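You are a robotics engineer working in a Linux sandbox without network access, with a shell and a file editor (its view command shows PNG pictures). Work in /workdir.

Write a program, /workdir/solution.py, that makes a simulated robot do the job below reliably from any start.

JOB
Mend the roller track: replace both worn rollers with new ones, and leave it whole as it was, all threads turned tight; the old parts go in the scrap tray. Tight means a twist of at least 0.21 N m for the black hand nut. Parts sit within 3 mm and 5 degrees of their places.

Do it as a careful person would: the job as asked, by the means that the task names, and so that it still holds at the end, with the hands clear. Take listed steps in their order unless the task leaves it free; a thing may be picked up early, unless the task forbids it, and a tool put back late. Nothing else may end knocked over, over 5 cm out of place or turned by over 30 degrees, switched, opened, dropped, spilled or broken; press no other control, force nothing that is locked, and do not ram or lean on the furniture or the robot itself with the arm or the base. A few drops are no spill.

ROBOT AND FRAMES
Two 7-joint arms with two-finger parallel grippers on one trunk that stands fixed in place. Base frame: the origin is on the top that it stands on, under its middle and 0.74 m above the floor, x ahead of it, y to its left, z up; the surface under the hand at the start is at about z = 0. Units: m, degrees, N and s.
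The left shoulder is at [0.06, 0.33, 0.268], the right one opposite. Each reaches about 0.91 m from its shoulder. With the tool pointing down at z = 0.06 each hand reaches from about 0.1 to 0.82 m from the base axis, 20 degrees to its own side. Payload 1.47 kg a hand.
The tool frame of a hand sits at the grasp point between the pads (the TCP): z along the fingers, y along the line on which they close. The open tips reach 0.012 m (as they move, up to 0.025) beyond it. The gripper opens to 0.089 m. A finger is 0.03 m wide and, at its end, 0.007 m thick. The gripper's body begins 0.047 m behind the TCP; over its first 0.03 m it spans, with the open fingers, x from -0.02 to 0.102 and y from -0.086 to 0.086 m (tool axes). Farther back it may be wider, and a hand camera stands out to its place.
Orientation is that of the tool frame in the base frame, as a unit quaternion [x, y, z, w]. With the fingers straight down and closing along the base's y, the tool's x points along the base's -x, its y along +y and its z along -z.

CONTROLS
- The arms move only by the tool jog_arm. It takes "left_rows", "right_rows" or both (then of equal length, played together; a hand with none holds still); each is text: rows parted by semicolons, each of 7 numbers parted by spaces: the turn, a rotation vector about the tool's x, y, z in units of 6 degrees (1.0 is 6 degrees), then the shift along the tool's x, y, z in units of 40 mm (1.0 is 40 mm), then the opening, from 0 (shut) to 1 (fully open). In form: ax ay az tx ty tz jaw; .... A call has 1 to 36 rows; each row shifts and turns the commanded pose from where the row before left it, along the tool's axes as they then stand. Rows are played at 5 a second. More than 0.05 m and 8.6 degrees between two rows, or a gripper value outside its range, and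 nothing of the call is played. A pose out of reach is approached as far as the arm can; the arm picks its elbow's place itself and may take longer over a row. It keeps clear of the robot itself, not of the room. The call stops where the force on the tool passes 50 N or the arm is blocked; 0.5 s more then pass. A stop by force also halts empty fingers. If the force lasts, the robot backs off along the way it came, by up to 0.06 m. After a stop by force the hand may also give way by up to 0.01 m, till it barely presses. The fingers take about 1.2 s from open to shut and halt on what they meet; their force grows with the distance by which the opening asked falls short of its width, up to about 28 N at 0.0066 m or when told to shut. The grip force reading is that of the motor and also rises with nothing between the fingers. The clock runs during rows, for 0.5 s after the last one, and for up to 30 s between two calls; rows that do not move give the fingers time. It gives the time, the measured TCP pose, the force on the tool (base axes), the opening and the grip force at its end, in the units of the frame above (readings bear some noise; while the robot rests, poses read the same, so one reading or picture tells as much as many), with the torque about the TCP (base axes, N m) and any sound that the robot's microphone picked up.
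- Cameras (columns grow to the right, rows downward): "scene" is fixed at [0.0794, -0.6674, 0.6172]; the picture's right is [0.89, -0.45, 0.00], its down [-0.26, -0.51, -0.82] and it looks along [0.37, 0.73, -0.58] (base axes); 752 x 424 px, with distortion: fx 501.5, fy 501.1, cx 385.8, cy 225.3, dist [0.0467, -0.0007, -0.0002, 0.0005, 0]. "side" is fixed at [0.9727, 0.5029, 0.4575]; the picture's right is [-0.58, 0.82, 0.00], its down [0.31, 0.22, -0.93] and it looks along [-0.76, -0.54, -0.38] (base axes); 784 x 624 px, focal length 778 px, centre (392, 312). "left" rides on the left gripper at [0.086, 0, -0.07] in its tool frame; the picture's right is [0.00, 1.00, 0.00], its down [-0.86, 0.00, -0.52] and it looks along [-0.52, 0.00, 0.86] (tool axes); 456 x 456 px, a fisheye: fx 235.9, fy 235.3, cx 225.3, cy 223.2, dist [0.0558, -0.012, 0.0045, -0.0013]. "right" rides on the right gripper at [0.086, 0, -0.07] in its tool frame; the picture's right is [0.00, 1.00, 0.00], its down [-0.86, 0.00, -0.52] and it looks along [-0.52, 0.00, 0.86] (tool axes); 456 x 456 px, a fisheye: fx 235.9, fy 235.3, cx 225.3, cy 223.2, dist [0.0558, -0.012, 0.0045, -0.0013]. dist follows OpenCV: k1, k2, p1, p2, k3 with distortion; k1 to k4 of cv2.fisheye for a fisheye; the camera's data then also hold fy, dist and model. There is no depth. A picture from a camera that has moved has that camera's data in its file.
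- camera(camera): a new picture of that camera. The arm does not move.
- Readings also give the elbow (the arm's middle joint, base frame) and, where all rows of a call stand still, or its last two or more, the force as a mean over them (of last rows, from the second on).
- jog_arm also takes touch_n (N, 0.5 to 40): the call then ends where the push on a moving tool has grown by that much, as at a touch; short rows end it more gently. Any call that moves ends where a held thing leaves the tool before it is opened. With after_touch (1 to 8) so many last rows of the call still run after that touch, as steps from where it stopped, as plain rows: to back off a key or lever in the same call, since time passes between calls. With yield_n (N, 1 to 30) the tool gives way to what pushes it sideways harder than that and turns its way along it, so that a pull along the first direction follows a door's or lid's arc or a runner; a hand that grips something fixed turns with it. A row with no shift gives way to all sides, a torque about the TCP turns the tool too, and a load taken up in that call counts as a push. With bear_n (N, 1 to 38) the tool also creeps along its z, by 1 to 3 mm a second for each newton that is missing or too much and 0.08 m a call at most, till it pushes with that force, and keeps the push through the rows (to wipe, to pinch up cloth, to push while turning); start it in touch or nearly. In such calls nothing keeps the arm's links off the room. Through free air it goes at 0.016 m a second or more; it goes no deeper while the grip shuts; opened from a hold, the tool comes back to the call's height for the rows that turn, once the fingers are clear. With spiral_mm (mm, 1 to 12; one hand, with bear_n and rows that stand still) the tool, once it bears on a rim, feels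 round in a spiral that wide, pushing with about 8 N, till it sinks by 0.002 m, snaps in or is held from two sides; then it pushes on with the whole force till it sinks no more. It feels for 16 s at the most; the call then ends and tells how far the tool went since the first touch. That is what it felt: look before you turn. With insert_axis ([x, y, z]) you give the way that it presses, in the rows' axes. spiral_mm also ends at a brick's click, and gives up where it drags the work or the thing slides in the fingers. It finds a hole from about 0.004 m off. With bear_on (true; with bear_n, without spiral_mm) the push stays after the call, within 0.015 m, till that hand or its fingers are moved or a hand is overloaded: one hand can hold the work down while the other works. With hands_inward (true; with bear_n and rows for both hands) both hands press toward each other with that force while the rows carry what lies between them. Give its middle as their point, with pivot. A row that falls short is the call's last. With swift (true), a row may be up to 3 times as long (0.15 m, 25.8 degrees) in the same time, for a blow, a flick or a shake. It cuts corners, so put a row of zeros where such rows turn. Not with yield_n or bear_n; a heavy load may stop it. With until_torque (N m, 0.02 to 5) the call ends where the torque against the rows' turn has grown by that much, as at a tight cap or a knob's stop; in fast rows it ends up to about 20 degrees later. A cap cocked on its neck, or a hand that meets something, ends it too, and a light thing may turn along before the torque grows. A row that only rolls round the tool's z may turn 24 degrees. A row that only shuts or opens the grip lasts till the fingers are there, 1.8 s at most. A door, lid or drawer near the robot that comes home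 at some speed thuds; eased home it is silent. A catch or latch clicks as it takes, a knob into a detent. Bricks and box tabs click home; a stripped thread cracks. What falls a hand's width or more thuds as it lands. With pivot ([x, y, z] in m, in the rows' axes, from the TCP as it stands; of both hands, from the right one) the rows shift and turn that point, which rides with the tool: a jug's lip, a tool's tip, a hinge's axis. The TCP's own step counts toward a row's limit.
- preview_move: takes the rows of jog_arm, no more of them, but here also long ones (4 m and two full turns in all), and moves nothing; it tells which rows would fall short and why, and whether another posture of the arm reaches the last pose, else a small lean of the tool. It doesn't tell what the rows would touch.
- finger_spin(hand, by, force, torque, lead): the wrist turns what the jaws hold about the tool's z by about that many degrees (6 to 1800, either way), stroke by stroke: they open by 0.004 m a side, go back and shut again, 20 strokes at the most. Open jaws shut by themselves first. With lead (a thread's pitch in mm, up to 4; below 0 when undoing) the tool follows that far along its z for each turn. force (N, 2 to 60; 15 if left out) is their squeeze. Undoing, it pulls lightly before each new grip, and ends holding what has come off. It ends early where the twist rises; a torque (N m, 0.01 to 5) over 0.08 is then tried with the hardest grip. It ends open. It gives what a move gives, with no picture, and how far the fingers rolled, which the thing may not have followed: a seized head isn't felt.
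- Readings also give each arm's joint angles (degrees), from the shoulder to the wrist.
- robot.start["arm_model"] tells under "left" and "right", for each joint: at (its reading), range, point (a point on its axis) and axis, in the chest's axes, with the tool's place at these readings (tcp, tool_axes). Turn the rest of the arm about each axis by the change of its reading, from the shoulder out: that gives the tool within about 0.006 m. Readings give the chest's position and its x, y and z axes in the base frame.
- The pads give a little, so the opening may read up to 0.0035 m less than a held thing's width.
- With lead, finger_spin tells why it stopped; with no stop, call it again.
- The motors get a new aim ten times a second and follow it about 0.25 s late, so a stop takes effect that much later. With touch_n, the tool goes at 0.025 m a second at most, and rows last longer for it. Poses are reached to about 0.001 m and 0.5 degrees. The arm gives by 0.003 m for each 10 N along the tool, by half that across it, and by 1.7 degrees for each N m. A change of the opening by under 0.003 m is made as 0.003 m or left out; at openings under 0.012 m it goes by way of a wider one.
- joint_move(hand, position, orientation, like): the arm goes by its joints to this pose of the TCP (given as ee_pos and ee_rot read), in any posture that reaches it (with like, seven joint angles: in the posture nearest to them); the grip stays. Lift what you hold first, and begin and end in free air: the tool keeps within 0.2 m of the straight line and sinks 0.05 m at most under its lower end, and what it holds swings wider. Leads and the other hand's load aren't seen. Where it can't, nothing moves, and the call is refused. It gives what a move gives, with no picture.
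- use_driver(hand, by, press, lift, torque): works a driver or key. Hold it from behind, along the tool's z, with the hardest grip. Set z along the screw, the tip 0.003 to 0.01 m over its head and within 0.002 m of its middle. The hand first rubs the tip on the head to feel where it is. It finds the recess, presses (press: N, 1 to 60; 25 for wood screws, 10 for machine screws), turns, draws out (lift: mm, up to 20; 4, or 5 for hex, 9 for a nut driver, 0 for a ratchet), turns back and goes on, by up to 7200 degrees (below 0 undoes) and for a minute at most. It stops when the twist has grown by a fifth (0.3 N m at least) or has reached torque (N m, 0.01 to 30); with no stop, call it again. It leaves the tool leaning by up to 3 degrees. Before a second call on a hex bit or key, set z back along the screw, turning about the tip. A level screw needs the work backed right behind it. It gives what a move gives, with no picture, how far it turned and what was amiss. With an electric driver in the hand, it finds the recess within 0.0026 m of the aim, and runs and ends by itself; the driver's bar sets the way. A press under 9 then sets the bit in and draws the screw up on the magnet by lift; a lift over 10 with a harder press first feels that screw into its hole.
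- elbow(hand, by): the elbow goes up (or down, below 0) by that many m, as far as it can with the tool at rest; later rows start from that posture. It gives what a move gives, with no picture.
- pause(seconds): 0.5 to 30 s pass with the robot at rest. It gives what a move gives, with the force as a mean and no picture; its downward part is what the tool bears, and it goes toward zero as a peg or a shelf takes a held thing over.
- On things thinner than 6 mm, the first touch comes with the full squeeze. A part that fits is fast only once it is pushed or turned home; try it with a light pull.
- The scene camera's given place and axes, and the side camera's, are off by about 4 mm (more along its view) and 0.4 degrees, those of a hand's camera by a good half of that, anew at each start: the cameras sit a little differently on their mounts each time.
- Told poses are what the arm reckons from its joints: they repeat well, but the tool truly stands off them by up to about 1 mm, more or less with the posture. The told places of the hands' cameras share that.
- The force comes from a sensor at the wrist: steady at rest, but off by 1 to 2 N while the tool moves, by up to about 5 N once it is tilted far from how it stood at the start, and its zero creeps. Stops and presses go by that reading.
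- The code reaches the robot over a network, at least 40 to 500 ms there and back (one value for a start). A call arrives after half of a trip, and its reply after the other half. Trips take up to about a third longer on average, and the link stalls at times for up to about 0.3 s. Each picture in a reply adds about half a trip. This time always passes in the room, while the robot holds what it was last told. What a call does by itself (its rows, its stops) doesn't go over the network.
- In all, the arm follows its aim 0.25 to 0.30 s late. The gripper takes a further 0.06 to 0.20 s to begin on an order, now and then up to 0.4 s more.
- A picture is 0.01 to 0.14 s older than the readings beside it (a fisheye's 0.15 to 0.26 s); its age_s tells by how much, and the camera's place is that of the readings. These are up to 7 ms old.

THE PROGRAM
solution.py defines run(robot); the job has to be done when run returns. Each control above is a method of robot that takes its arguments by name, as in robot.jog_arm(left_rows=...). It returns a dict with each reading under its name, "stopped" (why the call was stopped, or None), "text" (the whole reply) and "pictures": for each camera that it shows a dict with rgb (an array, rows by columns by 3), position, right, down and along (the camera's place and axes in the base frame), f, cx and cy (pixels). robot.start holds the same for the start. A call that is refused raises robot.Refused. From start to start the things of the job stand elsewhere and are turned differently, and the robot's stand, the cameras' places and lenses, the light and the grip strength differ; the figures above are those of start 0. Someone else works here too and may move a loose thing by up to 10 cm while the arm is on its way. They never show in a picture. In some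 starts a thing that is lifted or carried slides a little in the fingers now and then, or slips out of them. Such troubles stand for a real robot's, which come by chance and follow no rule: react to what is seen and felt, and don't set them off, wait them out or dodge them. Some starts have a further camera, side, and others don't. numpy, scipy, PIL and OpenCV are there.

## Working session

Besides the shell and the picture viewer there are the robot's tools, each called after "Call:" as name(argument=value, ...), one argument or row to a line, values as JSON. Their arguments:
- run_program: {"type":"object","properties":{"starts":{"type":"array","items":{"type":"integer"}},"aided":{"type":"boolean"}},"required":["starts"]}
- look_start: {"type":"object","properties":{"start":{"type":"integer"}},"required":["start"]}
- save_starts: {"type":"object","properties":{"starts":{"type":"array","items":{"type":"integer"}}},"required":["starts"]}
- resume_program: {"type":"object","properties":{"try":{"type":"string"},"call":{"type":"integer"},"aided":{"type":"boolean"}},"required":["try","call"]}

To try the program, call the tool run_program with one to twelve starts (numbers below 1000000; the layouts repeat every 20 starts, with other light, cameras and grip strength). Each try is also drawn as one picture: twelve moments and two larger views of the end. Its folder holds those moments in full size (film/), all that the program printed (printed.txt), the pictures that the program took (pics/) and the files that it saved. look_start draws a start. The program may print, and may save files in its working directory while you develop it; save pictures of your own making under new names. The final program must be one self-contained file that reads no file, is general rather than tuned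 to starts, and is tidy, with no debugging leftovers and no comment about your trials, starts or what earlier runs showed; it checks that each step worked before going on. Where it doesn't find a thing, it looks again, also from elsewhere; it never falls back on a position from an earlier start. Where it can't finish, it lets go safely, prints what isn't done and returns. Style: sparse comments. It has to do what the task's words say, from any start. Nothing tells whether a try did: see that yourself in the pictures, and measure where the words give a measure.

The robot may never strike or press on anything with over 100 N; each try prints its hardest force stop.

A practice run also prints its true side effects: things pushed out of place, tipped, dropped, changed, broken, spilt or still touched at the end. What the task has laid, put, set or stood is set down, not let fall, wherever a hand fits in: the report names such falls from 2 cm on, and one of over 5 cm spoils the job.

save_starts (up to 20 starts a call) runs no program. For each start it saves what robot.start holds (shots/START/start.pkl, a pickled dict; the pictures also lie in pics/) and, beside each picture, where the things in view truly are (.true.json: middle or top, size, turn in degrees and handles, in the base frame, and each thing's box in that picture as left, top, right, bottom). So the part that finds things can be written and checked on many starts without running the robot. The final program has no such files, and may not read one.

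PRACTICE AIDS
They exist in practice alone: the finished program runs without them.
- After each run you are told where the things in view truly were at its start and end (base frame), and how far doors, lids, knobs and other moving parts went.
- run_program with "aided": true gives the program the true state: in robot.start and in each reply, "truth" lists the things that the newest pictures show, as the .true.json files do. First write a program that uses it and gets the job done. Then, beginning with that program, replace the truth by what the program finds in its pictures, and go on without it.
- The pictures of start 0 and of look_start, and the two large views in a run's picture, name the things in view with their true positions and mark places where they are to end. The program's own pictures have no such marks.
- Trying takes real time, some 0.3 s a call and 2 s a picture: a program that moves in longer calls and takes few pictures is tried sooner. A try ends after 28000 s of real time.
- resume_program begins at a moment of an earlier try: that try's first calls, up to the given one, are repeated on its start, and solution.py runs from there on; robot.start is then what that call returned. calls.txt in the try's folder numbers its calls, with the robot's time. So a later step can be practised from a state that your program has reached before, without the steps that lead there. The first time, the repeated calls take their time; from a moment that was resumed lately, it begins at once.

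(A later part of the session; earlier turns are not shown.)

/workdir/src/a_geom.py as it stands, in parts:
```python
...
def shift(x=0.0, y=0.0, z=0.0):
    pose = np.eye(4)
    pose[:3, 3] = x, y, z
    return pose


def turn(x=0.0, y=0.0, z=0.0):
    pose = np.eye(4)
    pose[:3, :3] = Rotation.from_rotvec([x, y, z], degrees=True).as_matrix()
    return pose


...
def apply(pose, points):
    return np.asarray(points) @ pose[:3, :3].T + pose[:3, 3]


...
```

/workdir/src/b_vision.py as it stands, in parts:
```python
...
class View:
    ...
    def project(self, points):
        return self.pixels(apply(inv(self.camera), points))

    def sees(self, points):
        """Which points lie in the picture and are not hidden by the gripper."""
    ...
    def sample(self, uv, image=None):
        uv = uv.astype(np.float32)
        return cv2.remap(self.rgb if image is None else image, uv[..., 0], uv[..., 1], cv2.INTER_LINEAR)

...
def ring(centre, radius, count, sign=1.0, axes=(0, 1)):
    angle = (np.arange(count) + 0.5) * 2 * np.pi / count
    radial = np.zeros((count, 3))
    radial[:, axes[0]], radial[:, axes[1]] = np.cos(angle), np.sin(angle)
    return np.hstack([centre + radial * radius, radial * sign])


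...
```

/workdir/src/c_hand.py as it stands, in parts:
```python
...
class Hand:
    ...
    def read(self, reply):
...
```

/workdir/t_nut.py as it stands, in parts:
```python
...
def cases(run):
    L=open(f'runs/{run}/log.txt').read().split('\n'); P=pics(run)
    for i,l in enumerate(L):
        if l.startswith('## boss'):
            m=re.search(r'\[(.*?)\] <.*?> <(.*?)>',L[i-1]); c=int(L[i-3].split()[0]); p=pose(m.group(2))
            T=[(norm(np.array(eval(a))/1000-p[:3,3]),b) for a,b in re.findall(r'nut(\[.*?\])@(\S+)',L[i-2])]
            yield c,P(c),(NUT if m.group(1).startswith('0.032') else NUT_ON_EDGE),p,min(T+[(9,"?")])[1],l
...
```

```bash
cd /workdir && cat src/c_hand.py
```

```text
# ---------------------------------------------------------------- free room on the table

class Table:
    """A map of where the table has been seen bare, and of how far each place is from tall things."""

    CELL = 0.005

    def __init__(self):
        self.points = grid((0.4, 0.1), 0.8, self.CELL, 0.0)
        self.bare = np.zeros(self.points.shape[:2], bool)
        self.airway = np.ones(self.bare.shape)

    def add(self, view):
        self.bare |= ndimage.binary_closing(view.colours_at(self.points)[0]["table"])

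    def under(self, things, margin=0.0):
        """The cells under things, given as (pose, size)."""
        covered = np.zeros_like(self.bare)
        for pose, size in things:
            local = np.abs(apply(inv(flat(*pose[:3, 3], yaw_of(pose))), self.points))
            covered |= (local[..., 0] < size[0] / 2 + margin) & (local[..., 1] < size[1] / 2 + margin)
        return covered

    def clearance(self, free):
        return ndimage.distance_transform_edt(np.pad(free, 1))[1:-1, 1:-1] * self.CELL

    def at(self, clearance, places):
        index = np.rint((places[..., :2] - self.points[0, 0, :2]) / self.CELL).astype(int)
        index = np.clip(index, 0, len(clearance) - 1)
        return clearance[index[..., 0], index[..., 1]]

    def chart_airway(self, track, low_things):
        self.airway = self.clearance(self.bare | self.under(low_things, 0.03) | self.under([(track, TRACK_SIZE)], 0.07))

    def spot(self, hand, size, start, track, low_things, overhang=0.0):
        """A pose, best near start, with room all round a part of that size; the wrist may stand overhang behind it."""
        room = self.clearance(self.bare & ~self.under(low_things + [(track, TRACK_SIZE)]))
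        headroom = self.clearance((self.bare | self.under(low_things, 0.03)) & ~self.under([(track, TRACK_SIZE)], -0.015))
        places = self.points[::3, ::3].reshape(-1, 3)
        reach, trunk = norm(places - hand.base[:3, 3], axis=1), hand.trunk_gap(places)
        usable = (reach > 0.26) & (reach < 0.63) & (places[:, 0] > 0.1) & (trunk > 0.15)
        places, reach, trunk = places[usable], reach[usable], trunk[usable]
        options = []
        for heading in range(-120, 121, 10):
            def least(clearance, points):
                return self.at(clearance, places[:, None] + apply(turn(z=heading), points)).min(1)
            beside = np.minimum(least(room, spine(size)) - size[1] / 2 - 0.015, least(room, FINGERS) - 0.03)
            above = np.minimum(least(headroom, GRIPPER) - 0.062, least(headroom, spine(size)) - 0.02)
            cost = (0.6 * norm(places[:, :2] - start[:2, 3], axis=1) + 0.0005 * abs(heading - yaw_of(start))
                    - 6 * np.minimum(beside, 0.035) - 4 * np.minimum(above, 0.09)
                    + 4 * np.maximum(0, np.abs(reach - 0.45) - 0.12) + 4 * np.maximum(0, 0.24 - trunk))
            fits = np.minimum(beside, above) > 0
            options += [(c, *place[:2], heading) for c, place in zip(cost[fits], places[fits])]
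        for _, x, y, heading in sorted(options):
            pose = flat(x, y, 0, heading)
            if abs(hand.wrist(pose)) < 115 and hand.strain(pose @ shift(-overhang)) < 0.8:
                return pose
        raise Trouble("there is no room on the table to lay a part down")


# ---------------------------------------------------------------- arms

class Hand:
    """An arm. Its pose is that of the TCP, with z up the fingers and x toward the camera's side."""

    def __init__(self, robot, side, table):
        self.robot, self.side, self.table = robot, side, table
        self.sign = 1 if side == "left" else -1
        self.base = shift(0.06, 0.33 * self.sign)
        self.mount, self.gains = np.eye(4), np.ones(3)
        self.read(robot.start)
        self.aim, self.jaw, self.load, self.cramped = self.pose, FULL_OPENING, None, False

    def read(self, reply):
        tool = shift(*reply[f"{self.side}_ee_pos"])
        tool[:3, :3] = Rotation.from_quat(reply[f"{self.side}_ee_rot"]).as_matrix()
        self.pose = tool @ FINGERS_DOWN
        self.z = tool[2, 3]
        self.width = reply[f"{self.side}_gripper_width"]
        self.force = np.array(reply[f"{self.side}_force"])
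        self.roll = self.sign * reply[f"{self.side}_joint angles"][6]
        self.stopped = reply.get("stopped") or ""
        return reply

    def azimuth(self, pose):
        x, y = pose[:2, 3] - self.base[:2, 3]
        return math.degrees(math.atan2(y, x))

    def wrist(self, pose):
        return wrap(yaw_of(pose) - self.azimuth(pose))

    def trunk_gap(self, places):
        """How far from the trunk the arm passes when it reaches to these places."""
        base = self.base[:2, 3]
        out = places[..., :2] - base
        share = np.clip(-(out @ base) / ((out**2).sum(-1) + 1e-9), 0, 1)
        return norm(base + share[..., None] * out, axis=-1)

    def strain(self, pose):
        """Above 1 where the place is too near or too far for this arm."""
        return max(abs(apart(pose, self.base) - 0.45) / 0.25, 0.115 / self.trunk_gap(pose[:3, 3]))

    def ceiling(self, pose):
        return np.interp(apart(pose, self.base), (0.6, 0.69), (HIGH_Z, CARRY_Z))

    def path(self, start, end, step, swing=None):
        """Evenly spaced poses along a straight line, bent round the arm's own base."""
        if swing is None:
            swing = wrap(yaw_of(end) - yaw_of(start))
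        places = np.linspace(start[:3, 3], end[:3, 3], 200)
        out = places[:, :2] - self.base[:2, 3]
        reach = norm(out, axis=1, keepdims=True)
        berth = min(reach[0, 0], reach[-1, 0], 0.28 if self.load and self.load.kind is RAIL else 0.25)
        places[:, :2] += out * np.maximum(0, berth / reach - 1)
        run = np.r_[0, np.cumsum(norm(np.diff(places, axis=0), axis=1) + 1e-9)]
        lean, tilt = lean_of(start), lean_of(end) - lean_of(start)
        length = run[-1] * (1.3 if apart(start, end) > 0.1 else 1.0)
        count = max(1, math.ceil(length / step), math.ceil((abs(swing) + norm(tilt)) / 7.5))
        return [flat(*[np.interp(t * run[-1], run, axis) for axis in places.T], yaw_of(start) + swing * t)
                @ turn(*(lean + tilt * t)) for t in np.arange(1, count + 1) / count]

    def jog(self, poses, **options):
        for first in range(0, len(poses), 36):
            rows = []
            for pose in poses[first:first + 36]:
                step = as_six(FINGERS_DOWN @ inv(self.aim) @ pose @ FINGERS_DOWN)
                rows.append(" ".join(f"{v:.5f}" for v in (*step[3:] / 6, *step[:3] / 0.04, self.jaw / FULL_OPENING)))
                self.aim = pose
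            self.read(self.robot.jog_arm(**{f"{self.side}_rows": ";".join(rows)}, **options))
            miss = as_six(inv(self.aim) @ self.pose)
            if self.stopped or "bear_n" in options or norm(miss[:3]) > 0.002 or norm(miss[3:]) > 1.2:
                self.aim = self.pose
            else:
                self.aim = self.aim @ nudge(miss * 0.3)
            if self.load and (self.width < self.load.kind.size[1] - 0.006 or "left the tool" in self.stopped):
                part, self.load = self.load, None
                part.pose, part.astray = flat(*self.pose[:2, 3], part.pose[2, 3], yaw_of(self.pose)), True
                raise Trouble(f"the {part.name} has slipped out of the fingers")
            if self.stopped:
                return

    def move(self, target, step=0.045, swing=None):
        """Go to a pose in free air."""
        for _ in range(3):
            self.jog(self.path(self.aim, target, step, swing))
            if self.stopped:
                raise Trouble(f"the {self.side} arm was stopped: {self.stopped}")
            miss = as_six(inv(target) @ self.pose)
            if norm(miss[:3]) < 0.003 and norm(miss[3:]) < 1.5:
                return
            swing = None
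        self.cramped = True
        raise Trouble(f"the {self.side} arm does not reach {target[:3, 3].round(3)}")

    def settle(self, target):
        """Go to a pose as exactly as the readings allow."""
        for _ in range(4):
            self.move(target, step=0.01)
            miss = as_six(inv(target) @ self.pose)
            if norm(miss[:2]) < 0.0005 and abs(miss[5]) < 0.3:
                return

    def rise(self, z, step=0.03):
        if self.z < z - 0.002:
            self.move(at_height(self.aim, z), step)

    def travel(self, target):
        """Up, across and down, with the wrist turning within its range; high where tall things are near."""
        if apart(self.pose, target) > 0.025 or abs(wrap(yaw_of(target) - yaw_of(self.pose))) > 15:
            wrist = self.roll + wrap(self.wrist(self.aim) - self.roll)
            swing = self.wrist(target) - wrist + wrap(self.azimuth(target) - self.azimuth(self.aim))
            bulk = np.vstack([GRIPPER, apply(self.load.grip, spine(self.load.kind.size))]) if self.load else GRIPPER
            swept = np.array([apply(pose, bulk) for pose in self.path(self.aim, target, 0.03, swing)])
            low = max(self.z, target[2, 3]) < 0.28 and self.table.at(self.table.airway, swept).min() > 0.025
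            height = CARRY_Z if low else HIGH_Z
            self.rise(min(height, self.ceiling(self.pose)))
            self.move(at_height(target, max(min(height, self.ceiling(target)), target[2, 3])), swing=swing)
        if abs(self.z - target[2, 3]) > 0.002 or apart(self.pose, target) > 0.002:
            self.move(target)

    def rest(self):
        aside = flat(0.3, 0.62 * self.sign, HIGH_Z, 40 * self.sign)
        if norm(aside[:3, 3] - self.pose[:3, 3]) > 0.02:
            self.travel(aside)

    def lower(self, target, step=0.002, touch=3.0):
        """Go down to a pose; tells whether something was touched on the way."""
        self.jog(self.path(self.aim, target, step), touch_n=touch)
        return bool(self.stopped)

    def grip(self, opening):
        self.jaw = opening
        self.jog([self.aim])

    def release(self):
        self.load = None
        self.grip(min(FULL_OPENING, self.width + 0.012))

    def lift_elbow(self):
        """The arm reaches best with its elbow on top; a cramped arm gets there by its joints."""
        try:
            if self.cramped:
                self.cramped = False
                self.rest()
                tool = self.pose @ FINGERS_DOWN
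                like = [-self.sign * self.azimuth(self.pose), -30, 0, 130, 0, 70, self.sign * self.wrist(self.pose)]
                self.read(self.robot.joint_move(hand=self.side, position=tool[:3, 3].tolist(), like=like,
                                                orientation=Rotation.from_matrix(tool[:3, :3]).as_quat().tolist()))
            self.read(self.robot.elbow(hand=self.side, by=0.3))
        except self.robot.Refused as refusal:
            print(f"The {self.side} elbow stays where it is: {refusal}")
        self.aim = self.pose

    def spin(self, degrees, **options):
        reply = self.read(self.robot.finger_spin(hand=self.side, by=degrees, force=15, **options))
        self.aim = self.pose
        self.jaw = 0.0 if reply[f"{self.side}_gripper_force"] > 5 else self.width

    def view(self, reply):
        view = View(reply["pictures"][self.side], self.pose @ FINGERS_DOWN, self.width, self.mount, self.gains)
        self.gains = view.gains
        return view

    def look(self):
        self.read(self.robot.pause(seconds=0.5))
        return self.view(self.robot.camera(camera=self.side))
```

```bash
cd /workdir && cat src/d_job.py
```

```text
# ---------------------------------------------------------------- the job

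class Part:
    def __init__(self, kind, name):
        self.kind, self.name = kind, name
        self.pose = self.seat = self.spot = self.grip = None
        self.astray = False
        self.blocked = 0


class Job:
    def __init__(self, robot):
        self.robot = robot
        self.table = Table()
        self.left, self.right = Hand(robot, "left", self.table), Hand(robot, "right", self.table)
        self.track = self.tray = self.cradle = None
        self.attempt = 0
        self.nuts = [Part(NUT, "near nut"), Part(NUT, "far nut")]
        self.bridge = Part(BRIDGE, "bridge")
        self.rails = [Part(RAIL, "near rail"), Part(RAIL, "far rail")]
        self.worn = [Part(WORN, "first worn roller"), Part(WORN, "second worn roller")]
        self.spares = [Part(ROLLER, "first new roller"), Part(ROLLER, "second new roller")]
        self.sound = [Part(ROLLER, "sound roller") for _ in range(4)]
        self.covers = self.nuts + [self.bridge] + self.rails
        self.parts = self.covers + self.worn + self.spares + self.sound
        self.steps = [
            ("find the track, the tray and the new rollers", self.survey),
            *[(f"take off the {part.name}", self.take_off, part) for part in self.covers],
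            ("find the worn rollers", self.find_worn),
            *[(f"scrap the {part.name}", self.scrap, part) for part in self.worn],
            *[(f"fit the {part.name}", self.fit, part) for part in self.spares + self.rails[::-1] + [self.bridge]],
            *[(f"tighten the {part.name}", self.tighten, part) for part in self.nuts],
            ("check the finished track", self.inspect),
        ]

    def mend(self):
        """Work through the steps; one that fails is begun anew with empty hands."""
        while self.steps and self.attempt < ATTEMPTS:
            name, action, *arguments = self.steps[0]
            try:
                action(*arguments)
                self.steps.pop(0)
                self.attempt = 0
            except (Trouble, self.robot.Refused) as trouble:
                print(f"While trying to {name}: {trouble}")
                note("TROUBLE", name, trouble)
                self.attempt += 1
                for hand in (self.left, self.right):
                    self.empty(hand)

    def empty(self, hand):
        """Lay down what the hand holds, open it and lift it clear."""
        hand.aim = hand.pose
        actions = [lambda: hand.load and self.park(hand, hand.load),
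                   lambda: hand.load and self.drop_off(hand, hand.load),
                   lambda: hand.jaw == 0 and hand.release(),
                   lambda: hand.rise(CARRY_Z, 0.015)]
        for action in actions:
            try:
                action()
            except (Trouble, self.robot.Refused) as trouble:
                print(f"While clearing the {hand.side} hand: {trouble}")
                hand.aim = hand.pose

    def use(self, hand):
        (self.right if hand is self.left else self.left).rest()
        hand.lift_elbow()
        return hand

    # ---- looking round

    def survey(self):
        left, right = self.left, self.right
        views = [left.view(self.robot.start), right.view(self.robot.start)] if self.attempt == 0 else []
        ahead = (0.45, 0.36, 0.54)[self.attempt % 3]
        for hand, y in ((right, -0.3), (left, 0.55), (left, 0.3), (left, 0.05)):
            if hand is left:
                right.rest()
            hand.jaw = FULL_OPENING
            hand.travel(flat(ahead, y, HIGH_Z, 0 if self.attempt < 3 else 45 * hand.sign))
            hand.lift_elbow()
            views.append(hand.look())
        for view in views:
            self.table.add(view)
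        self.find_track(views[-2:], (0.38, 0.1), 0.4)
        self.measure_track()
        self.find_tray([views[-4], views[-1]])
        self.find_spares(views[-3:-1])
        self.table.chart_airway(self.track, self.low_things())
        seats = [self.track @ shift(side * STUD_X, 0, NUT.seat_z) for side in (-1, 1)]
        seats += [self.track @ shift(z=BRIDGE.seat_z)] + [rail_seat(self.track, side) for side in (-1, 1)]
        for part, seat in zip(self.covers, seats):
            part.pose, part.seat, part.spot = seat, seat, None
        for part in self.rails + [self.bridge] + self.nuts:
            part.spot = self.table.spot(self.left, part.kind.size, part.seat, self.track, self.low_things())
            note("spot", part.name, part.spot)

    def find_track(self, views, centre, half):
        found = [bar for view in views for bar in
                 find_bars(view, "white", RAIL.size, RAIL.seat_z + RAIL.top, centre, half, (-STUD_X, STUD_X), 0.5)[:1]]
        note("track", found)
        if not found:
            raise Trouble("the track is not in sight")
        _, x, y, yaw = max(found)
        self.track = flat(x, y, 0, wrap(yaw - 90, 180))

    def measure_track(self):
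        views = []
        for y, z, heading in ((0, 0.24, 0), (0.03, 0.17, 90), (0, 0.155, 0), (-0.03, 0.17, -90)):
            self.left.travel(self.track @ flat(0, y, z, heading))
            views.append(self.left.look())
            self.table.add(views[-1])
            if len(views) == 1:
                self.find_track(views, self.track[:2, 3], 0.22)
        mount, track, support = calibrate(views, self.track)
        note("calibrated", mount, track, support)
        if support < 0.5:
            raise Trouble("the track cannot be measured")
        self.left.mount, self.track = mount, track

    def find_tray(self, views):
        found = [bar for view in views for bar in find_bars(view, "red", TRAY_SIZE, 0.02, (0.38, -0.2), 0.35)]
        note("trays", found)
        if not found:
            raise Trouble("the scrap tray is not in sight")
        _, x, y, yaw = max(found)
        self.tray = flat(x, y, TRAY_RIM, wrap(yaw, 180))

    def find_spares(self, views):
        poses = []
        found = [bar for view in views for bar in
                 find_bars(view, "orange", ROLLER.size, CRADLE_Z, (0.38, 0.38), 0.31, least=0.65)]
        note("spares", found)
        for _, x, y, yaw in sorted(found, reverse=True):
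            pose = flat(x, y, CRADLE_Z, wrap(yaw, 180))
            if not within(pose, self.track, TRACK_SIZE, 0.015) and all(apart(pose, other) > 0.03 for other in poses):
                poses.append(pose)
        if len(poses) < 2:
            raise Trouble("the new rollers are not in sight")
        self.spares[0].pose, self.spares[1].pose = poses[:2]
        self.cradle = flat(*(poses[0][:3, 3] + poses[1][:3, 3]) / 2, yaw_of(poses[0]))

    def low_things(self):
        things = [(self.tray, TRAY_SIZE), (self.cradle, CRADLE_SIZE)]
        for part in self.parts:
            if part.spot is not None:
                things += [(part.spot, part.kind.size), (part.spot, (0.04, 0.09))]
        return things

    def view_slots(self):
        """A view of the track, and which of its slots hold an orange roller."""
        hand = self.use(self.left)
        hand.jaw = FULL_OPENING
        hand.travel(self.track @ flat(*((-0.05, 0, 0.19, 0), (0, 0.05, 0.2, -90), (-0.03, 0, 0.24, 0))[self.attempt % 3]))
        view = hand.look()
        shares = [view.share("orange", self.track @ shift(0, y, 0.052), (0.07, 0.012)) for y in SLOTS_Y]
        note("orange", shares)
        return view, np.array(shares) > 0.25

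    def measure_tray(self, view):
        """Tells whether the tray was found."""
        guesses = [self.tray] + [flat(x, y, TRAY_RIM, yaw) for _, x, y, yaw in
                                 find_bars(view, "red", TRAY_SIZE, 0.02, self.tray[:2, 3], 0.25, least=0.3)[:1]]
        fits = [refine([view], TRAY, guess @ turn(z=quarter), [0.02, 0.02, 0.001, 0, 0, 10], (20, 12, 6, 3))
                for guess in guesses for quarter in (0, 90)]
        pose, support = max(fits, key=lambda fit: fit[1])
        note("tray", pose, [fit[1] for fit in fits])
        if support > 0.65:
            self.tray = flat(*pose[:2, 3], TRAY_RIM, wrap(yaw_of(pose), 180))
        return support > 0.65

    def tray_views(self, hand):
        for back, height in ((0.02, CARRY_Z), (0.0, 0.2), (0.02, CARRY_Z), (0.04, 0.26)):
            outlook = self.tray @ shift(-back)
            hand.travel(at_height(outlook, min(height, hand.ceiling(outlook))))
            view = hand.look()
            if self.measure_tray(view):
                yield view

    def count_scrap(self, hand):
        """How many rollers lie in the tray; each hides about a tenth of its floor."""
        hand.jaw = FULL_OPENING
        for view in self.tray_views(hand):
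            note("floor", view.share("red", at_height(self.tray, 0.018), (0.175, 0.135)))
            return round((1 - view.share("red", at_height(self.tray, 0.018), (0.175, 0.135))) / 0.105)
        raise Trouble("the scrap tray is not in sight")

    def plausible(self, hand, part, pose):
        """Whether a stray part may lie in that pose and be picked up there."""
        lowest = 0.02 if within(pose, self.track, TRACK_SIZE, -0.02) else -0.02
        highest = 0.115 if within(pose, self.track, TRACK_SIZE, 0.02) else 0.045
        twins = [p.pose for p in self.parts if p is not part and p.kind.colour == part.kind.colour and p.pose is not None]
        return (hand.strain(pose) < 1.25 and self.table.at(self.table.airway, pose[:3, 3]) > 0.04
                and lowest < pose[2, 3] - part.kind.bottom < highest
                and not within(pose, self.tray, TRAY_SIZE, 0.01) and all(apart(pose, twin) > 0.02 for twin in twins))

    def sightings(self, hand, part):
        """How the part may lie: as it last did, then as seen from above that place and from all round."""
        kind, last = part.kind, part.pose
        if not part.astray:
            yield kind, last, []
        reach = (0.42, 0.3, 0.54)[self.attempt % 3]
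        round_about = [hand.base @ turn(z=hand.sign * angle) @ shift(reach, 0, HIGH_Z) for angle in range(-60, 81, 28)]
        round_about = [pose for pose in round_about if self.table.at(self.table.airway, pose[:3, 3]) > 0.03]
        overhead = flat(*last[:2, 3], min(0.22, hand.ceiling(last)), yaw_of(hand.pose))
        for outlook in [overhead] + sorted(round_about, key=lambda pose: apart(pose, last)):
            hand.jaw = FULL_OPENING
            hand.travel(outlook)
            view, fits = hand.look(), []
            size, least = (NUT.size, 0.3) if kind in NUTS else (kind.size, 0.4)
            for z in {round(height, 2) for height in (last[2, 3], kind.bottom, kind.seat_z)}:
                for score, x, y, yaw in find_bars(view, kind.colour, size, z + kind.top, outlook[:2, 3], 0.31, least=least)[:8]:
                    yaw = hand.azimuth(shift(x, y)) if kind in NUTS else yaw_of(last) + wrap(yaw - yaw_of(last), 180)
                    lying, pose, support = refine_stray([view], kind, flat(x, y, z, yaw))
                    if support > (0.7 if kind in NUTS else 0.45) and self.plausible(hand, part, pose):
                        note("candidate", lying.size, score, flat(x, y, z, yaw), pose, support)
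                        fits.append((support + 0.5 * score - 0.5 * apart(pose, last), lying, pose))
            if fits:
                _, lying, pose = max(fits, key=lambda fit: fit[0])
                yield lying, pose, [view]

    def locate(self, hand, part):
        """Bring the open hand just above a part, and measure the part from there."""
        for kind, pose, views in self.sightings(hand, part):
            for _ in range(4):
                hand.jaw = kind.size[1] + 0.018
                above = shift(z=0.045) @ self.grasp(hand, kind, pose, part.blocked)
                hand.travel(at_height(above, max(above[2, 3], CARRY_Z)) if views else above)
                if views and hand.lower(above, 0.005, 4.0):
                    hand.rise(hand.z + 0.01)
                view, guess = hand.look(), pose
                if views:
                    kind, pose, support = refine_stray(views + [view], kind, guess)
                else:
                    pose, support = refine([view], kind, guess, kind.lying)
                note("locate", part.name, kind.size, guess, pose, support)
                if support < (0.55 if views and kind not in NUTS else 0.7):
                    break
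                if norm(pose[:3, 3] - guess[:3, 3]) < 0.006 and abs(wrap(yaw_of(pose) - yaw_of(guess))) < 20:
                    part.blocked *= apart(pose, part.pose) < 0.02
                    part.kind, part.pose = orient_nut(view, kind, pose) if views and kind in NUTS else (kind, pose)
                    part.astray = False
                    return
        raise Trouble(f"the {part.name} is not found")

    # ---- handling

    def grasp(self, hand, kind, pose, blocked):
        """Where to grip: at the middle, or further along where that is blocked or out of reach."""
        middle = flat(*pose[:3, 3], yaw_of(pose))
        if kind not in NUTS:
            middle = middle @ turn(y=lean_of(pose)[1])
        slack = np.clip(kind.size[0] / 2 - 0.022, 0, 0.05)
        wanted = slack * (0, 1, -1)[blocked % 3]
        along = min(np.linspace(-slack, slack, 21), key=lambda x: abs(x - wanted)
                    + 5 * max(0, abs(apart(middle @ shift(x), hand.base) - 0.44) - 0.25))
        return middle @ shift(along, 0, kind.grip_z)

    def close_on(self, hand, part, grasp):
        kind = part.kind
        hand.jaw = kind.size[1] + 0.018
        hand.travel(shift(z=0.035) @ grasp)
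        if hand.lower(grasp, 0.005, 4.0):
            if hand.z > grasp[2, 3] + 0.005:
                part.blocked += 1
                if kind.round:
                    part.pose = flat(*part.pose[:3, 3], hand.azimuth(grasp) + wrap(hand.wrist(grasp) + 50, 180))
                raise Trouble(f"something is in the way of the fingers at the {part.name}")
            hand.rise(hand.z + 0.0025)
        hand.grip(0.0)
        if abs(hand.width - kind.size[1]) > 0.003:
            raise Trouble(f"the fingers missed the {part.name}")
        held = as_six(inv(hand.pose) @ part.pose)
        part.grip = shift(held[0], 0, held[2])
        if kind in (RAIL, BRIDGE) and refine([hand.look()], kind, hand.pose @ part.grip, kind.lying)[1] < 0.68:
            raise Trouble(f"the {part.name} is not where it was gripped")

    def unscrew(self, hand, nut):
        if nut.pose[2, 3] > NUT.seat_z + 0.005:
            hand.spin(360, lead=THREAD_PITCH_MM, torque=0.08)
        for _ in range(5):
            hand.spin(-1800, lead=-THREAD_PITCH_MM, torque=0.8)
            if hand.jaw == 0 or hand.stopped:
                break
        if hand.jaw != 0:
            nut.astray = True
            raise Trouble(f"the {nut.name} has not come off")

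    def lift(self, hand, part):
        """Grip a part that has been located and lift it out of its place."""
        self.close_on(hand, part, self.grasp(hand, part.kind, part.pose, part.blocked))
        if part.kind in NUTS and apart(part.pose, part.seat) < 0.005:
            self.unscrew(hand, part)
        hand.load, part.blocked = part, 0
        hand.rise(hand.z + 0.05, 0.008)

    def in_hand(self, hand, part):
        """Measure how the part hangs in the fingers, in which it may have slid down."""
        kind = part.kind
        if kind is WORN:
            return
        view, held = hand.look(), hand.pose @ part.grip
        pose, support = refine([view], kind, held, kind.held)
        if support < 0.65:
            fits = [refine([view], kind, held @ shift(z=-0.006) @ turn(y=pitch), kind.held) for pitch in (0, -7, 7)]
            pose, support = max(fits + [(pose, support + 0.1)], key=lambda fit: fit[1])
        slide = as_six(inv(held) @ pose)
        note("in hand", part.name, part.grip, inv(hand.pose) @ pose, support)
        if not kind.round and slide[2] > -0.0015 and abs(slide[4]) < 1.2:
            pose, support = refine([view], kind, held, np.multiply(kind.held, (1, 1, 0, 0, 0, 1)))
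            note("   level", inv(hand.pose) @ pose, support)
        if support > 0.45:
            part.grip = inv(hand.pose) @ pose

    def let_go(self, hand, part, place):
        hand.release()
        part.pose = place
        hand.rise(hand.z + 0.04)

    def touch_down(self, hand, part, place):
        """Lower the held part to that pose; tells whether it came to rest there."""
        target = place @ inv(part.grip)
        touched = hand.lower(shift(z=0.01) @ target, 0.005) or hand.lower(shift(z=-0.008) @ target)
        note("down", part.name, inv(target) @ hand.pose)
        return touched and hand.z - target[2, 3] < 0.008

    def park(self, hand, part):
        """Lay the held part on a free spot of the table."""
        for _ in range(3):
            if part.spot is None:
                part.spot = self.table.spot(hand, part.kind.size, hand.pose, self.track, self.low_things())
            place = at_height(part.spot, part.kind.bottom)
            hand.travel(shift(z=0.045) @ place @ inv(part.grip))
            self.in_hand(hand, part)
            if self.touch_down(hand, part, place):
                self.let_go(hand, part, place)
                return
            self.table.bare &= ~self.table.under([(part.spot, part.kind.size)])
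            part.spot = None
        raise Trouble(f"the {part.name} does not come to rest on the table")

    def drop_off(self, hand, part):
        """Lower the held part onto whatever is under it."""
        hand.lower(at_height(hand.aim, 0.015), 0.003)
        part.astray = True
        self.let_go(hand, part, flat(*(hand.pose @ part.grip)[:3, 3], yaw_of(hand.pose)))

    def tip_over(self, hand, nut):
        """Take a nut that lies wrong to a roomy spot and give it a quarter turn toward upright."""
        nut.spot = None
        nut.spot = self.table.spot(hand, TIPPING_ROOM, nut.pose, self.track, self.low_things(), 0.21)
        self.lift(hand, nut)
        self.park(hand, nut)
        self.locate(hand, nut)
        middle = flat(*nut.pose[:3, 3], yaw_of(nut.pose))
        self.close_on(hand, nut, middle @ turn(y=27) @ shift(-0.003, 0, 0.024))
        hand.load = nut
        hand.rise(hand.z + 0.02, 0.008)
        hand.move(at_height(middle, 0.035) @ turn(y=-53) @ inv(nut.grip))
        self.drop_off(hand, nut)
        self.locate(hand, nut)

    def insert(self, hand, part, seat, depth):
        """Lower the held part into its seat, feeling for the holes where it catches."""
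        for _ in range(2):
            hand.travel(shift(z=depth + 0.015) @ seat @ inv(part.grip))
            self.in_hand(hand, part)
            target = seat @ inv(part.grip)
            hand.settle(shift(z=depth + 0.003) @ target)
            for push in range(4):
                if push:
                    hand.jog([hand.aim] * 3, bear_n=8, spiral_mm=3)
                hand.lower(at_height(hand.aim, target[2, 3] - 0.004) if push else shift(z=-0.004) @ target)
                note("insert", part.name, push, inv(target) @ hand.pose)
                if hand.z - target[2, 3] < (0.004 if push else 0.0025):
                    return
            hand.rise(target[2, 3] + depth + 0.015, 0.008)
        raise Trouble(f"the {part.name} does not go into its seat")

    def check_seat(self, hand, part):
        pose, support = refine([hand.look()], part.kind, part.seat, part.kind.seated)
        ends = [(side * part.kind.size[0] / 2, 0, 0) for side in (-1, 1)]
        note("seated", part.name, inv(part.seat) @ pose, support)
        part.astray = support < 0.55 or norm(apply(pose, ends) - apply(part.seat, ends), axis=1).max() > 0.003
        if part.astray:
            raise Trouble(f"the {part.name} does not sit in its place")

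    # ---- the steps

    def take_off(self, part):
        hand = self.use(self.left)
        self.locate(hand, part)
        if part.grip is None and apart(part.pose, part.seat) < 0.002:
            part.seat = part.pose
        self.lift(hand, part)
        self.park(hand, part)

    def find_worn(self):
        _, orange = self.view_slots()
        if orange.sum() != len(self.sound):
            raise Trouble("the worn rollers are not told from the sound ones")
        for part, y in zip(self.worn + self.sound, [*SLOTS_Y[~orange], *SLOTS_Y[orange]]):
            part.pose = part.seat = self.track @ shift(0, y, ROLLER.seat_z)
        for spare, worn in zip(self.spares, self.worn):
            spare.seat = worn.seat

    def lay_in_tray(self, hand, worn):
        for view in self.tray_views(hand):
            lanes = [self.tray @ shift(0, y, TRAY_FLOOR + WORN.bottom - TRAY_RIM) for y in (-0.028, 0.028)]
            place, aimed = max(lanes, key=lambda lane: view.share("red", lane, (0.13, 0.05))), self.tray
            note("lanes", [view.share("red", lane, (0.13, 0.05)) for lane in lanes])
            hand.travel(shift(z=0.045) @ place @ inv(worn.grip))
            if self.touch_down(hand, worn, place) and self.measure_tray(hand.look()) and apart(aimed, self.tray) < 0.015:
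                self.let_go(hand, worn, place)
                return
        raise Trouble(f"the {worn.name} does not come to rest in the tray")

    def scrap(self, worn):
        def hand_for(*places):
            return self.use(min(self.left, self.right, key=lambda hand: max(0.8, *map(hand.strain, places))))

        if worn.astray and self.count_scrap(hand_for(self.tray)) > self.worn.index(worn):
            return
        hand = hand_for(self.tray, worn.pose)
        if self.attempt:
            self.locate(hand, worn)
        self.lift(hand, worn)
        self.lay_in_tray(hand, worn)
        worn.astray = True
        if self.count_scrap(hand) <= self.worn.index(worn):
            raise Trouble(f"the {worn.name} is not seen in the tray")

    def fit(self, part):
        hand = self.use(self.left)
        self.locate(hand, part)
        self.lift(hand, part)
        self.insert(hand, part, part.seat, 0.024 if part.kind is ROLLER else STUD_TOP - part.kind.seat_z + part.kind.bottom)
        self.let_go(hand, part, part.seat)
        self.check_seat(hand, part)
        part.spot = None

    def tighten(self, nut):
        hand = self.use(self.left)
        self.locate(hand, nut)
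        for _ in range(3):
            if nut.kind is not NUT:
                self.tip_over(hand, nut)
        if nut.kind is not NUT:
            raise Trouble(f"the {nut.name} is not upright")
        thread = shift(z=THREAD_LENGTH) @ nut.seat
        if apart(nut.pose, thread) < 0.003 and nut.pose[2, 3] < thread[2, 3] + 0.003 and not nut.blocked:
            thread = at_height(thread, nut.pose[2, 3])
            hand.travel(thread @ shift(z=NUT.grip_z + 0.03))
        else:
            self.lift(hand, nut)
            self.insert(hand, nut, thread, STUD_TOP - thread[2, 3] + NUT.bottom)
            hand.release()
        nut.pose, nut.astray, nut.blocked = nut.seat, True, 1
        hand.settle(thread @ shift(z=NUT.grip_z + 0.001))
        for _ in range(4):
            hand.spin(1800, lead=THREAD_PITCH_MM, torque=TIGHT_NM)
            if hand.stopped:
                break
        hand.spin(90, torque=TIGHT_NM)
        if "torque asked" not in hand.stopped:
            raise Trouble(f"the {nut.name} has not become tight")
        hand.travel(at_height(nut.seat, CARRY_Z))
        self.check_seat(hand, nut)

    def inspect(self):
        view, orange = self.view_slots()
        supports = [refine([view], part.kind, part.seat, part.kind.seated, (3, 2))[1] for part in self.covers]
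        note("inspect", supports)
        self.left.rest()
        if not orange.all() or min(supports) < 0.35:
            raise Trouble("the track does not look whole")


def run(robot):
    job = Job(robot)
    job.mend()
    if job.steps:
        print("Not done: " + "; ".join(step[0] for step in job.steps))
    else:
        print("The track is mended.")
```

```bash
cd /workdir && cat t_nut.py off.py hook_carry.py hook_drop.py drops.py build.py; cat src/z_dev.py; cat tv.py
```

```text
exec(open('tv.py').read())
def pose(s):
    v=[float(a) for a in s.replace('|','').split()]; return flat(*np.array(v[:3])/1000,v[5])@turn(v[3],v[4],0)
def cases(run):
    L=open(f'runs/{run}/log.txt').read().split('\n'); P=pics(run)
    for i,l in enumerate(L):
        if l.startswith('## boss'):
            m=re.search(r'\[(.*?)\] <.*?> <(.*?)>',L[i-1]); c=int(L[i-3].split()[0]); p=pose(m.group(2))
            T=[(norm(np.array(eval(a))/1000-p[:3,3]),b) for a,b in re.findall(r'nut(\[.*?\])@(\S+)',L[i-2])]
            yield c,P(c),(NUT if m.group(1).startswith('0.032') else NUT_ON_EDGE),p,min(T+[(9,"?")])[1],l
if __name__=='__main__':
    ims=[]
    for c,v,k,p,t,l in cases('017_start28'): ims.append(crop(v,[],p[:3,3],45,3)); print(c,t,l)
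    for c,v,k,p,t,l in cases('017_start22'): ims.append(crop(v,[],p[:3,3],45,3)); print(c,t,l); break
    P=pics('017_start28')
    for c in (457,461,464,532,536,545): ims.append(crop(P(c),[],(0.483,0.62,0.012),22.5,6))
    save(ims,5)
import glob,os,re
src=''.join(open(f).read() for f in sorted(glob.glob('src/[a-y]_*.py')))+open('src/z_dev.py').read().replace("open('log.txt', 'w', buffering=1)","open('/dev/null','w')")
exec(src)
def ck(run,step):
    n=re.search(r'## STEP '+step+r'.* at call (\d+)',open(f'runs/{run}/log.txt').read()).group(1)
    return _load(pickle.loads(zlib.decompress(open(f'runs/{run}/ck_{n}.pkl','rb').read())),None)
import random
ATTEMPTS = 5
def hook(job):
    rng = random.Random(str(job.robot.start['left_ee_pos']) + 'SEED')
    spy = job.robot; raw = spy.__getattr__('jog_arm'); jog = Hand.jog; counts = {}
    def my_jog(s, poses, **o):
        part = s.load
        name = list.__getitem__(job.steps, 0)[0]
        if part and not o and apart(poses[-1], s.aim) > 0.12 and len(poses) <= 36 and counts.get(name, 0) < LIMIT(name, part):
            counts[name] = counts.get(name, 0) + 1
            k = len(poses) - 2 if part.kind in NUTS else rng.randrange(len(poses))
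            def cut(**kw):
                key = f'{s.side}_rows'; rows = kw[key].split(';')
                rows = rows[:k] + [r.rsplit(' ', 1)[0] + ' %.3f' % ((part.kind.size[1] + 0.006) / 0.089) for r in rows[k:]]
                return raw(**{key: ';'.join(rows)})
            spy.jog_arm = cut; s.load = None
            jog(s, poses[:k + 4]); del spy.jog_arm
            s.jaw = part.kind.size[1] + 0.006
            note('DROP', part.name, k, len(poses), s.pose)
            part.pose, part.astray = flat(*s.pose[:2, 3], part.pose[2, 3], yaw_of(s.pose)), True
            raise Trouble('test drop')
        jog(s, poses, **o)
    Hand.jog = my_jog
def LIMIT(name, part): return int('take off' in name) if part.kind in NUTS else 0
import random
def hook(job):
    rng = random.Random(str(job.robot.start['left_ee_pos']) + 'SEED')
    done = set()
    def want(phase, part):
        key = (list.__getitem__(job.steps, 0)[0], phase)
        if key in done: return False
        done.add(key)
        return rng.random() < PROB(key[0], phase, part)
    def drop(hand):
        part, hand.load = hand.load, None
        note('DROP', part.name, hand.pose)
        hand.grip(part.kind.size[1] + 0.008)
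        part.pose, part.astray = flat(*hand.pose[:2, 3], part.pose[2, 3], yaw_of(hand.pose)), True
        raise Trouble('test drop')
    rise, down, inh = Hand.rise, Job.touch_down, Job.in_hand
    def my_rise(s, z, step=0.03):
        if s.load and step == 0.008 and want('lift', s.load):
            s.move(at_height(s.aim, s.z + rng.uniform(0.02, 0.034)), 0.008); drop(s)
        rise(s, z, step)
    def my_down(s, hand, part, place):
        if want('down', part):
            hand.lower(shift(z=rng.uniform(0.02, 0.032)) @ place @ inv(part.grip), 0.005); drop(hand)
        return down(s, hand, part, place)
    def my_inh(s, hand, part):
        inh(s, hand, part)
        if apart(hand.pose, part.seat) < 0.06 and want('insert', part): drop(hand)
    Hand.rise, Job.touch_down, Job.in_hand = my_rise, my_down, my_inh
def PROB(step, phase, part): return 0 if 'take off' in step else 0.4
import sys,re,glob
for f in sorted(glob.glob(f'runs/{sys.argv[1]}_*/log.txt')):
    L=open(f).read().split('\n'); print('==',f.split('/')[1], [l for l in L if '## END' in l])
    for i,l in enumerate(L):
        if l.startswith('## DROP') or 'slipped' in l:
            name=re.search(r'nut|bridge|rail|worn|new roller',l).group(0).replace('new ','')
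            t=next((x for x in L[i:] if 'TRUE' in x),'')
            T=[x for x in re.findall(name+r'\[.*?\]@\S+',t) if not re.search(r'roller\[\d+, -?\d+, 46\]@-90/90',x)]
            j=next((k for k in range(i+3,len(L)) if re.search('## (DROP|END)',L[k])),len(L)); tr=[x.split(' ',2)[2][-45:] for x in L[i+2:j] if 'TROUBLE' in x and 'test drop' not in x]
            print('  ',re.sub(r' \|.*','>',l[3:]),' '.join(T),len(tr),sorted(set(tr)))
"""build.py [final] [resume RUN CALL] [stop TEXT] [hook FILE]"""
import sys,glob,base64,re
a=sys.argv[1:]
src=''.join(open(f).read() for f in sorted(glob.glob('src/[a-y]_*.py')))
if 'final' in a:
    src=re.sub(r'^ *note\(.*\)\n','',src,flags=re.M)
else:
    opt=''
    if 'resume' in a:
        r,c=a[a.index('resume')+1:a.index('resume')+3]
        opt+=f"RESUME = ({c}, {base64.b64encode(open(f'runs/{r}/ck_{c}.pkl','rb').read())!r})\n"
    if 'stop' in a: opt+=f"STOP_AT = {a[a.index('stop')+1]!r}\n"
    if 'hook' in a: opt+=open(a[a.index('hook')+1]).read()
    src+=open('src/z_dev.py').read().replace('#OPTIONS',opt)
compile(src,'solution.py','exec'); open('solution.py','w').write(src); print(len(src.split('\n')),'lines')


# ================= development only
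import pickle, io, base64, traceback, time
np.set_printoptions(suppress=True, linewidth=250, precision=2)
LOG = open('log.txt', 'w', buffering=1)
def fmt(a):
    if isinstance(a, np.ndarray) and a.shape == (4, 4):
        s = as_six(turn(z=-yaw_of(a)) @ a); return '<%.1f %.1f %.1f | %.1f %.1f %.1f>' % (*(a[:3, 3] * 1000), s[3], s[4], yaw_of(a))
    if isinstance(a, (float, np.floating)): return '%.3f' % a
    if isinstance(a, (list, tuple)): return '[' + ' '.join(fmt(b) for b in a) + ']'
    return str(a)
def note(*a): print('##', *[fmt(b) for b in a], file=LOG)
class Spy:
    def __init__(s, robot, n=0):
        s.r, s.start, s.Refused, s.n = robot, robot.start, robot.Refused, n
    def __getattr__(s, name):
        def call(**k):
            s.n += 1
            try: o = getattr(s.r, name)(**k)
            except s.r.Refused as e:
                print(s.n, name, 'REFUSED', e, file=LOG); raise
            if name == 'pause': s.last = o; return o
            reply = o
            if name == 'camera': o = {**s.last, **o}
            h = k.get('hand') or k.get('camera') or ('left' if 'left_rows' in k else 'right')
            if h not in ('left', 'right'): h = 'left'
            T = shift(*o[h + '_ee_pos']); T[:3, :3] = Rotation.from_quat(o[h + '_ee_rot']).as_matrix()
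            kk = {a: (b.count(';') + 1 if a.endswith('rows') else b) for a, b in k.items() if a not in ('hand', 'camera')}
            x = [l for l in o['text'].split('\n') if not l.startswith(('left', 'right', 'chest', 'time_s', 'stopped'))]
            st = (o['stopped'] or '').replace('the force on the tool changed by as much as was asked', 'TOUCH')
            print(f"{s.n} [{o['time_s']:.0f}] {h[0]} {name[:6]} {','.join(f'{a[-7:]}={b}' for a, b in kk.items())} {fmt(T @ FINGERS_DOWN)} F{o[h + '_force']} M{o[h + '_moment']} w{o[h + '_gripper_width']} g{o[h + '_gripper_force']:.0f} q{np.round(o[h + '_joint angles']).astype(int)[[1, 3, 6]]} {st} {x if x and name != 'camera' else ''}", file=LOG)
            if name == 'camera' and 'truth' in o:
                print('   TRUE', ' '.join(f"{t['name'].split()[-1] if 'worn' not in t['name'] else 'worn'}{[round(c * 1000) for c in t['centre']]}@{t['yaw']:.0f}/{t['tilt']}" for t in o['truth'] if 'centre' in t), file=LOG)
            return reply
        return call
class P(pickle.Pickler):
    def persistent_id(s, o):
        if isinstance(o, Spy): return 'robot'
        for n, v in globals().items():
            if v is o and (isinstance(v, Kind) or n in ('Job', 'Hand', 'Part', 'Table', 'View')): return n
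def _loader(spy):
    class U(pickle.Unpickler):
        def persistent_load(s, n): return spy if n == 'robot' else globals()[n]
    return U
def _dump(job):
    pack = lambda o: (type(o).__name__, dict(o.__dict__))
    objs = {}
    def enc(v):
        if isinstance(v, Spy): return ('@robot',)
        if isinstance(v, Kind): return ('@kind', [n for n, g in globals().items() if g is v][0])
        if type(v).__name__ in ('Job', 'Hand', 'Part', 'Table', 'View'):
            if id(v) not in objs:
                objs[id(v)] = None
                objs[id(v)] = (type(v).__name__, {a: enc(b) for a, b in v.__dict__.items() if not (a == 'points' and isinstance(v, Table))})
            return ('@obj', id(v))
        if hasattr(v, '__self__') and hasattr(v, '__func__'): return ('@meth', enc(v.__self__), v.__name__)
        if isinstance(v, list): return [enc(a) for a in v]
        if isinstance(v, tuple): return tuple(enc(a) for a in v)
        if isinstance(v, dict): return {a: enc(b) for a, b in v.items()}
        return v
    return enc(job), objs
def _load(data, spy):
    root, objs = data
    made = {i: (Table() if c == 'Table' else object.__new__(globals()[c])) for i, (c, _) in objs.items()}
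    def dec(v):
        if isinstance(v, tuple) and v and isinstance(v[0], str) and v[0][:1] == '@':
            return spy if v[0] == '@robot' else globals()[v[1]] if v[0] == '@kind' else made[v[1]] if v[0] == '@obj' else getattr(dec(v[1]), v[2])
        if isinstance(v, list): return [dec(a) for a in v]
        if isinstance(v, tuple): return tuple(dec(a) for a in v)
        if isinstance(v, dict): return {a: dec(b) for a, b in v.items()}
        return v
    for i, (_, d) in objs.items(): made[i].__dict__.update(dec(d))
    return dec(root)
import zlib
RESUME = None
STOP_AT = None
def hook(job): pass
#OPTIONS
_Job, _run = Job, run
class Steps(list):
    def __getitem__(s, i):
        if i == 0 and s.job is not None:
            step = list.__getitem__(s, 0)
            note('STEP', step[0], 'at call', s.job.robot.n, 'cpu', time.process_time())
            open(f'ck_{s.job.robot.n}.pkl', 'wb').write(zlib.compress(pickle.dumps(_dump(s.job))))
            if STOP_AT and STOP_AT in step[0]: raise SystemExit
        return list.__getitem__(s, i)
def run(robot):
    spy = Spy(robot, RESUME[0] if RESUME else 0)
    job = _load(pickle.loads(zlib.decompress(base64.b64decode(RESUME[1]))), spy) if RESUME else _Job(spy)
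    job.steps = Steps(job.steps); job.steps.job = job
    init = Job.__init__
    Job.__new__ = lambda c, *a: job if a else object.__new__(c)
    Job.__init__ = lambda s, r: None
    try:
        hook(job)
        _run(spy)
    except SystemExit: pass
    except Exception:
        traceback.print_exc(file=LOG); print(traceback.format_exc()[-600:])
    note('END', [s[0] for s in job.steps][:1])
import sys,json,time,pickle
exec(open('src/a_geom.py').read()+open('src/b_vision.py').read())
np.set_printoptions(suppress=True,linewidth=200,precision=2)
def load(f,opening=0.089,mount=np.eye(4)):
    d=json.load(open(f.replace('.png','.json'))); d['rgb']=cv2.imread(f)[:,:,::-1].copy()
    told=shift(*d['position']); told[:3,:3]=Rotation.from_matrix(np.array([d['right'],d['down'],d['along']]).T).as_matrix()
    m=shift(0.086,0,-0.07); m[:3,:3]=Rotation.from_matrix(np.array([[0,1,0],[-0.856,0,-0.517],[-0.517,0,0.856]]).T).as_matrix()
    return View(d,told@inv(m),opening,mount,np.ones(3))
def mm(T): s=as_six(T); return np.r_[s[:3]*1000,s[3:]]
def draw(v,items,scale=2,hide=True):
    im=cv2.resize(np.clip(v.rgb,0,255).astype(np.uint8),None,fx=scale,fy=scale,interpolation=cv2.INTER_CUBIC)
    for kind,T in items:
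        o=apply(T,kind.outline(apply(inv(T),v.camera[:3,3]))[:,:3])
        for p,s in zip(v.project(o),v.sees(o)):
            cv2.circle(im,tuple(int(round(((a+0.5)*scale-0.5)*16)) for a in p),16,(0,255,0) if s else (255,0,255),-1,cv2.LINE_AA,4)
    return im
def save(ims,cols,f='my/a.png'):
    while len(ims)%cols: ims=ims+[ims[0]*0]
    cv2.imwrite(f,np.vstack([np.hstack(ims[i:i+cols]) for i in range(0,len(ims),cols)])[:,:,::-1])
import re,glob
def pics(run):
    """call number -> (file, width), with the run's left mount"""
    L=open(f'runs/{run}/log.txt').read(); F=sorted(f for f in glob.glob(f'runs/{run}/pics/*.png') if '/000_' not in f)
    C=re.findall(r'^(\d+) \[\d+\] . camera .* w([\d.]+) g',L,flags=re.M); F=F[len(F)-len(C):]
    m=re.search(r'## calibrated <(.*?)>',L); mount=np.eye(4)
    if m: v=[float(a) for a in m.group(1).replace('|','').split()]; mount=flat(*np.array(v[:3])/1000,v[5])@turn(v[3],v[4],0)
    return lambda n,mt=None:[load(f,float(w),(mount if mt is None else mt) if 'left' in f else np.eye(4)) for (c,w),f in zip(C,F) if int(c)==n][0]
def crop(v,items,centre,half=70,scale=4):
    im=draw(v,items,scale); u,w=(v.project(np.array(centre))*scale).astype(int); h=int(half*scale)
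    im=np.pad(im,((h,h),(h,h),(0,0))); return im[w:w+2*h,u:u+2*h]
```

```bash
cd /workdir && cp -r src old/src_ctx4 && cat > t_nut2.py <<'E'
exec(open('t_nut.py').read().split("if __name__")[0])
for run in ('017_start28','017_start22'):
  for c,v,k,p,t,l in cases(run):
    face = p @ (shift(z=0.012) if k.round else shift(0.0095) @ turn(y=90))
    knob = p @ (shift(z=0.009) if k.round else shift(0.0065) @ turn(y=90))
    out=[]
    for F,r in ((face,0.0055),(face,0.0065),(face,0.0075),(knob,0.012)):
        pts=apply(F, ring(np.zeros(3), r, 24)[None,:,:3]); s=v.sees(pts)
        val=v.sample(v.project(pts)).max(-1)[s]
        out.append(np.percentile(val,[10,50,90]).round() if len(val) else None)
    print(run,c,k.round,t,*out)
E
python3 t_nut2.py; ls runs | tail -30; grep -c '## boss' runs/*/log.txt | grep -v ':0'
```

```text
017_start28 51 False -122/90 [ 26.  87. 140.] [ 45.  86. 149.] [ 58.  81. 150.] [16. 20. 86.]
017_start28 93 True -152/180 [163. 185. 228.] [183. 198. 238.] [179. 200. 243.] [ 36.  40. 151.]
017_start28 400 True 103/0 [18. 39. 42.] [33. 39. 41.] [37. 40. 41.] [34. 40. 42.]
017_start28 503 False 90/90 [ 6. 20. 21.] [ 8. 20. 21.] [12. 21. 22.] [20. 22. 22.]
017_start28 555 True ? [ 50.  85. 104.] [ 76.  88. 105.] [ 71.  80. 103.] [36. 40. 75.]
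017_start28 585 True -67/180 [ 86. 147. 179.] [133. 155. 181.] [131. 141. 175.] [ 36.  51. 133.]
017_start28 616 False -10/90 [23. 32. 33.] [24. 32. 34.] [25. 33. 37.] [32. 34. 35.]
017_start28 645 True -76/0 [17. 36. 39.] [32. 37. 40.] [35. 37. 40.] [34. 38. 40.]
017_start22 51 False 92/90 [17. 21. 23.] [17. 22. 23.] [20. 23. 26.] [21. 23. 24.]
011_start16
011_start18
011_start4
011_start6
011_start9
012_start12
012_start2
012_start23
012_start25
012_start27
012_start31
013_start12
013_start2
013_start23
013_start25
013_start27
013_start31
014_start12
015_start12
016_start12
016_start22
016_start24
016_start26
016_start28
016_start30
017_start12
017_start22
017_start24
017_start26
017_start28
runs/016_start12/log.txt:6
runs/016_start22/log.txt:3
runs/016_start24/log.txt:6
runs/016_start28/log.txt:1
runs/016_start30/log.txt:1
runs/017_start12/log.txt:2
runs/017_start22/log.txt:1
runs/017_start24/log.txt:2
runs/017_start26/log.txt:3
runs/017_start28/log.txt:8
```

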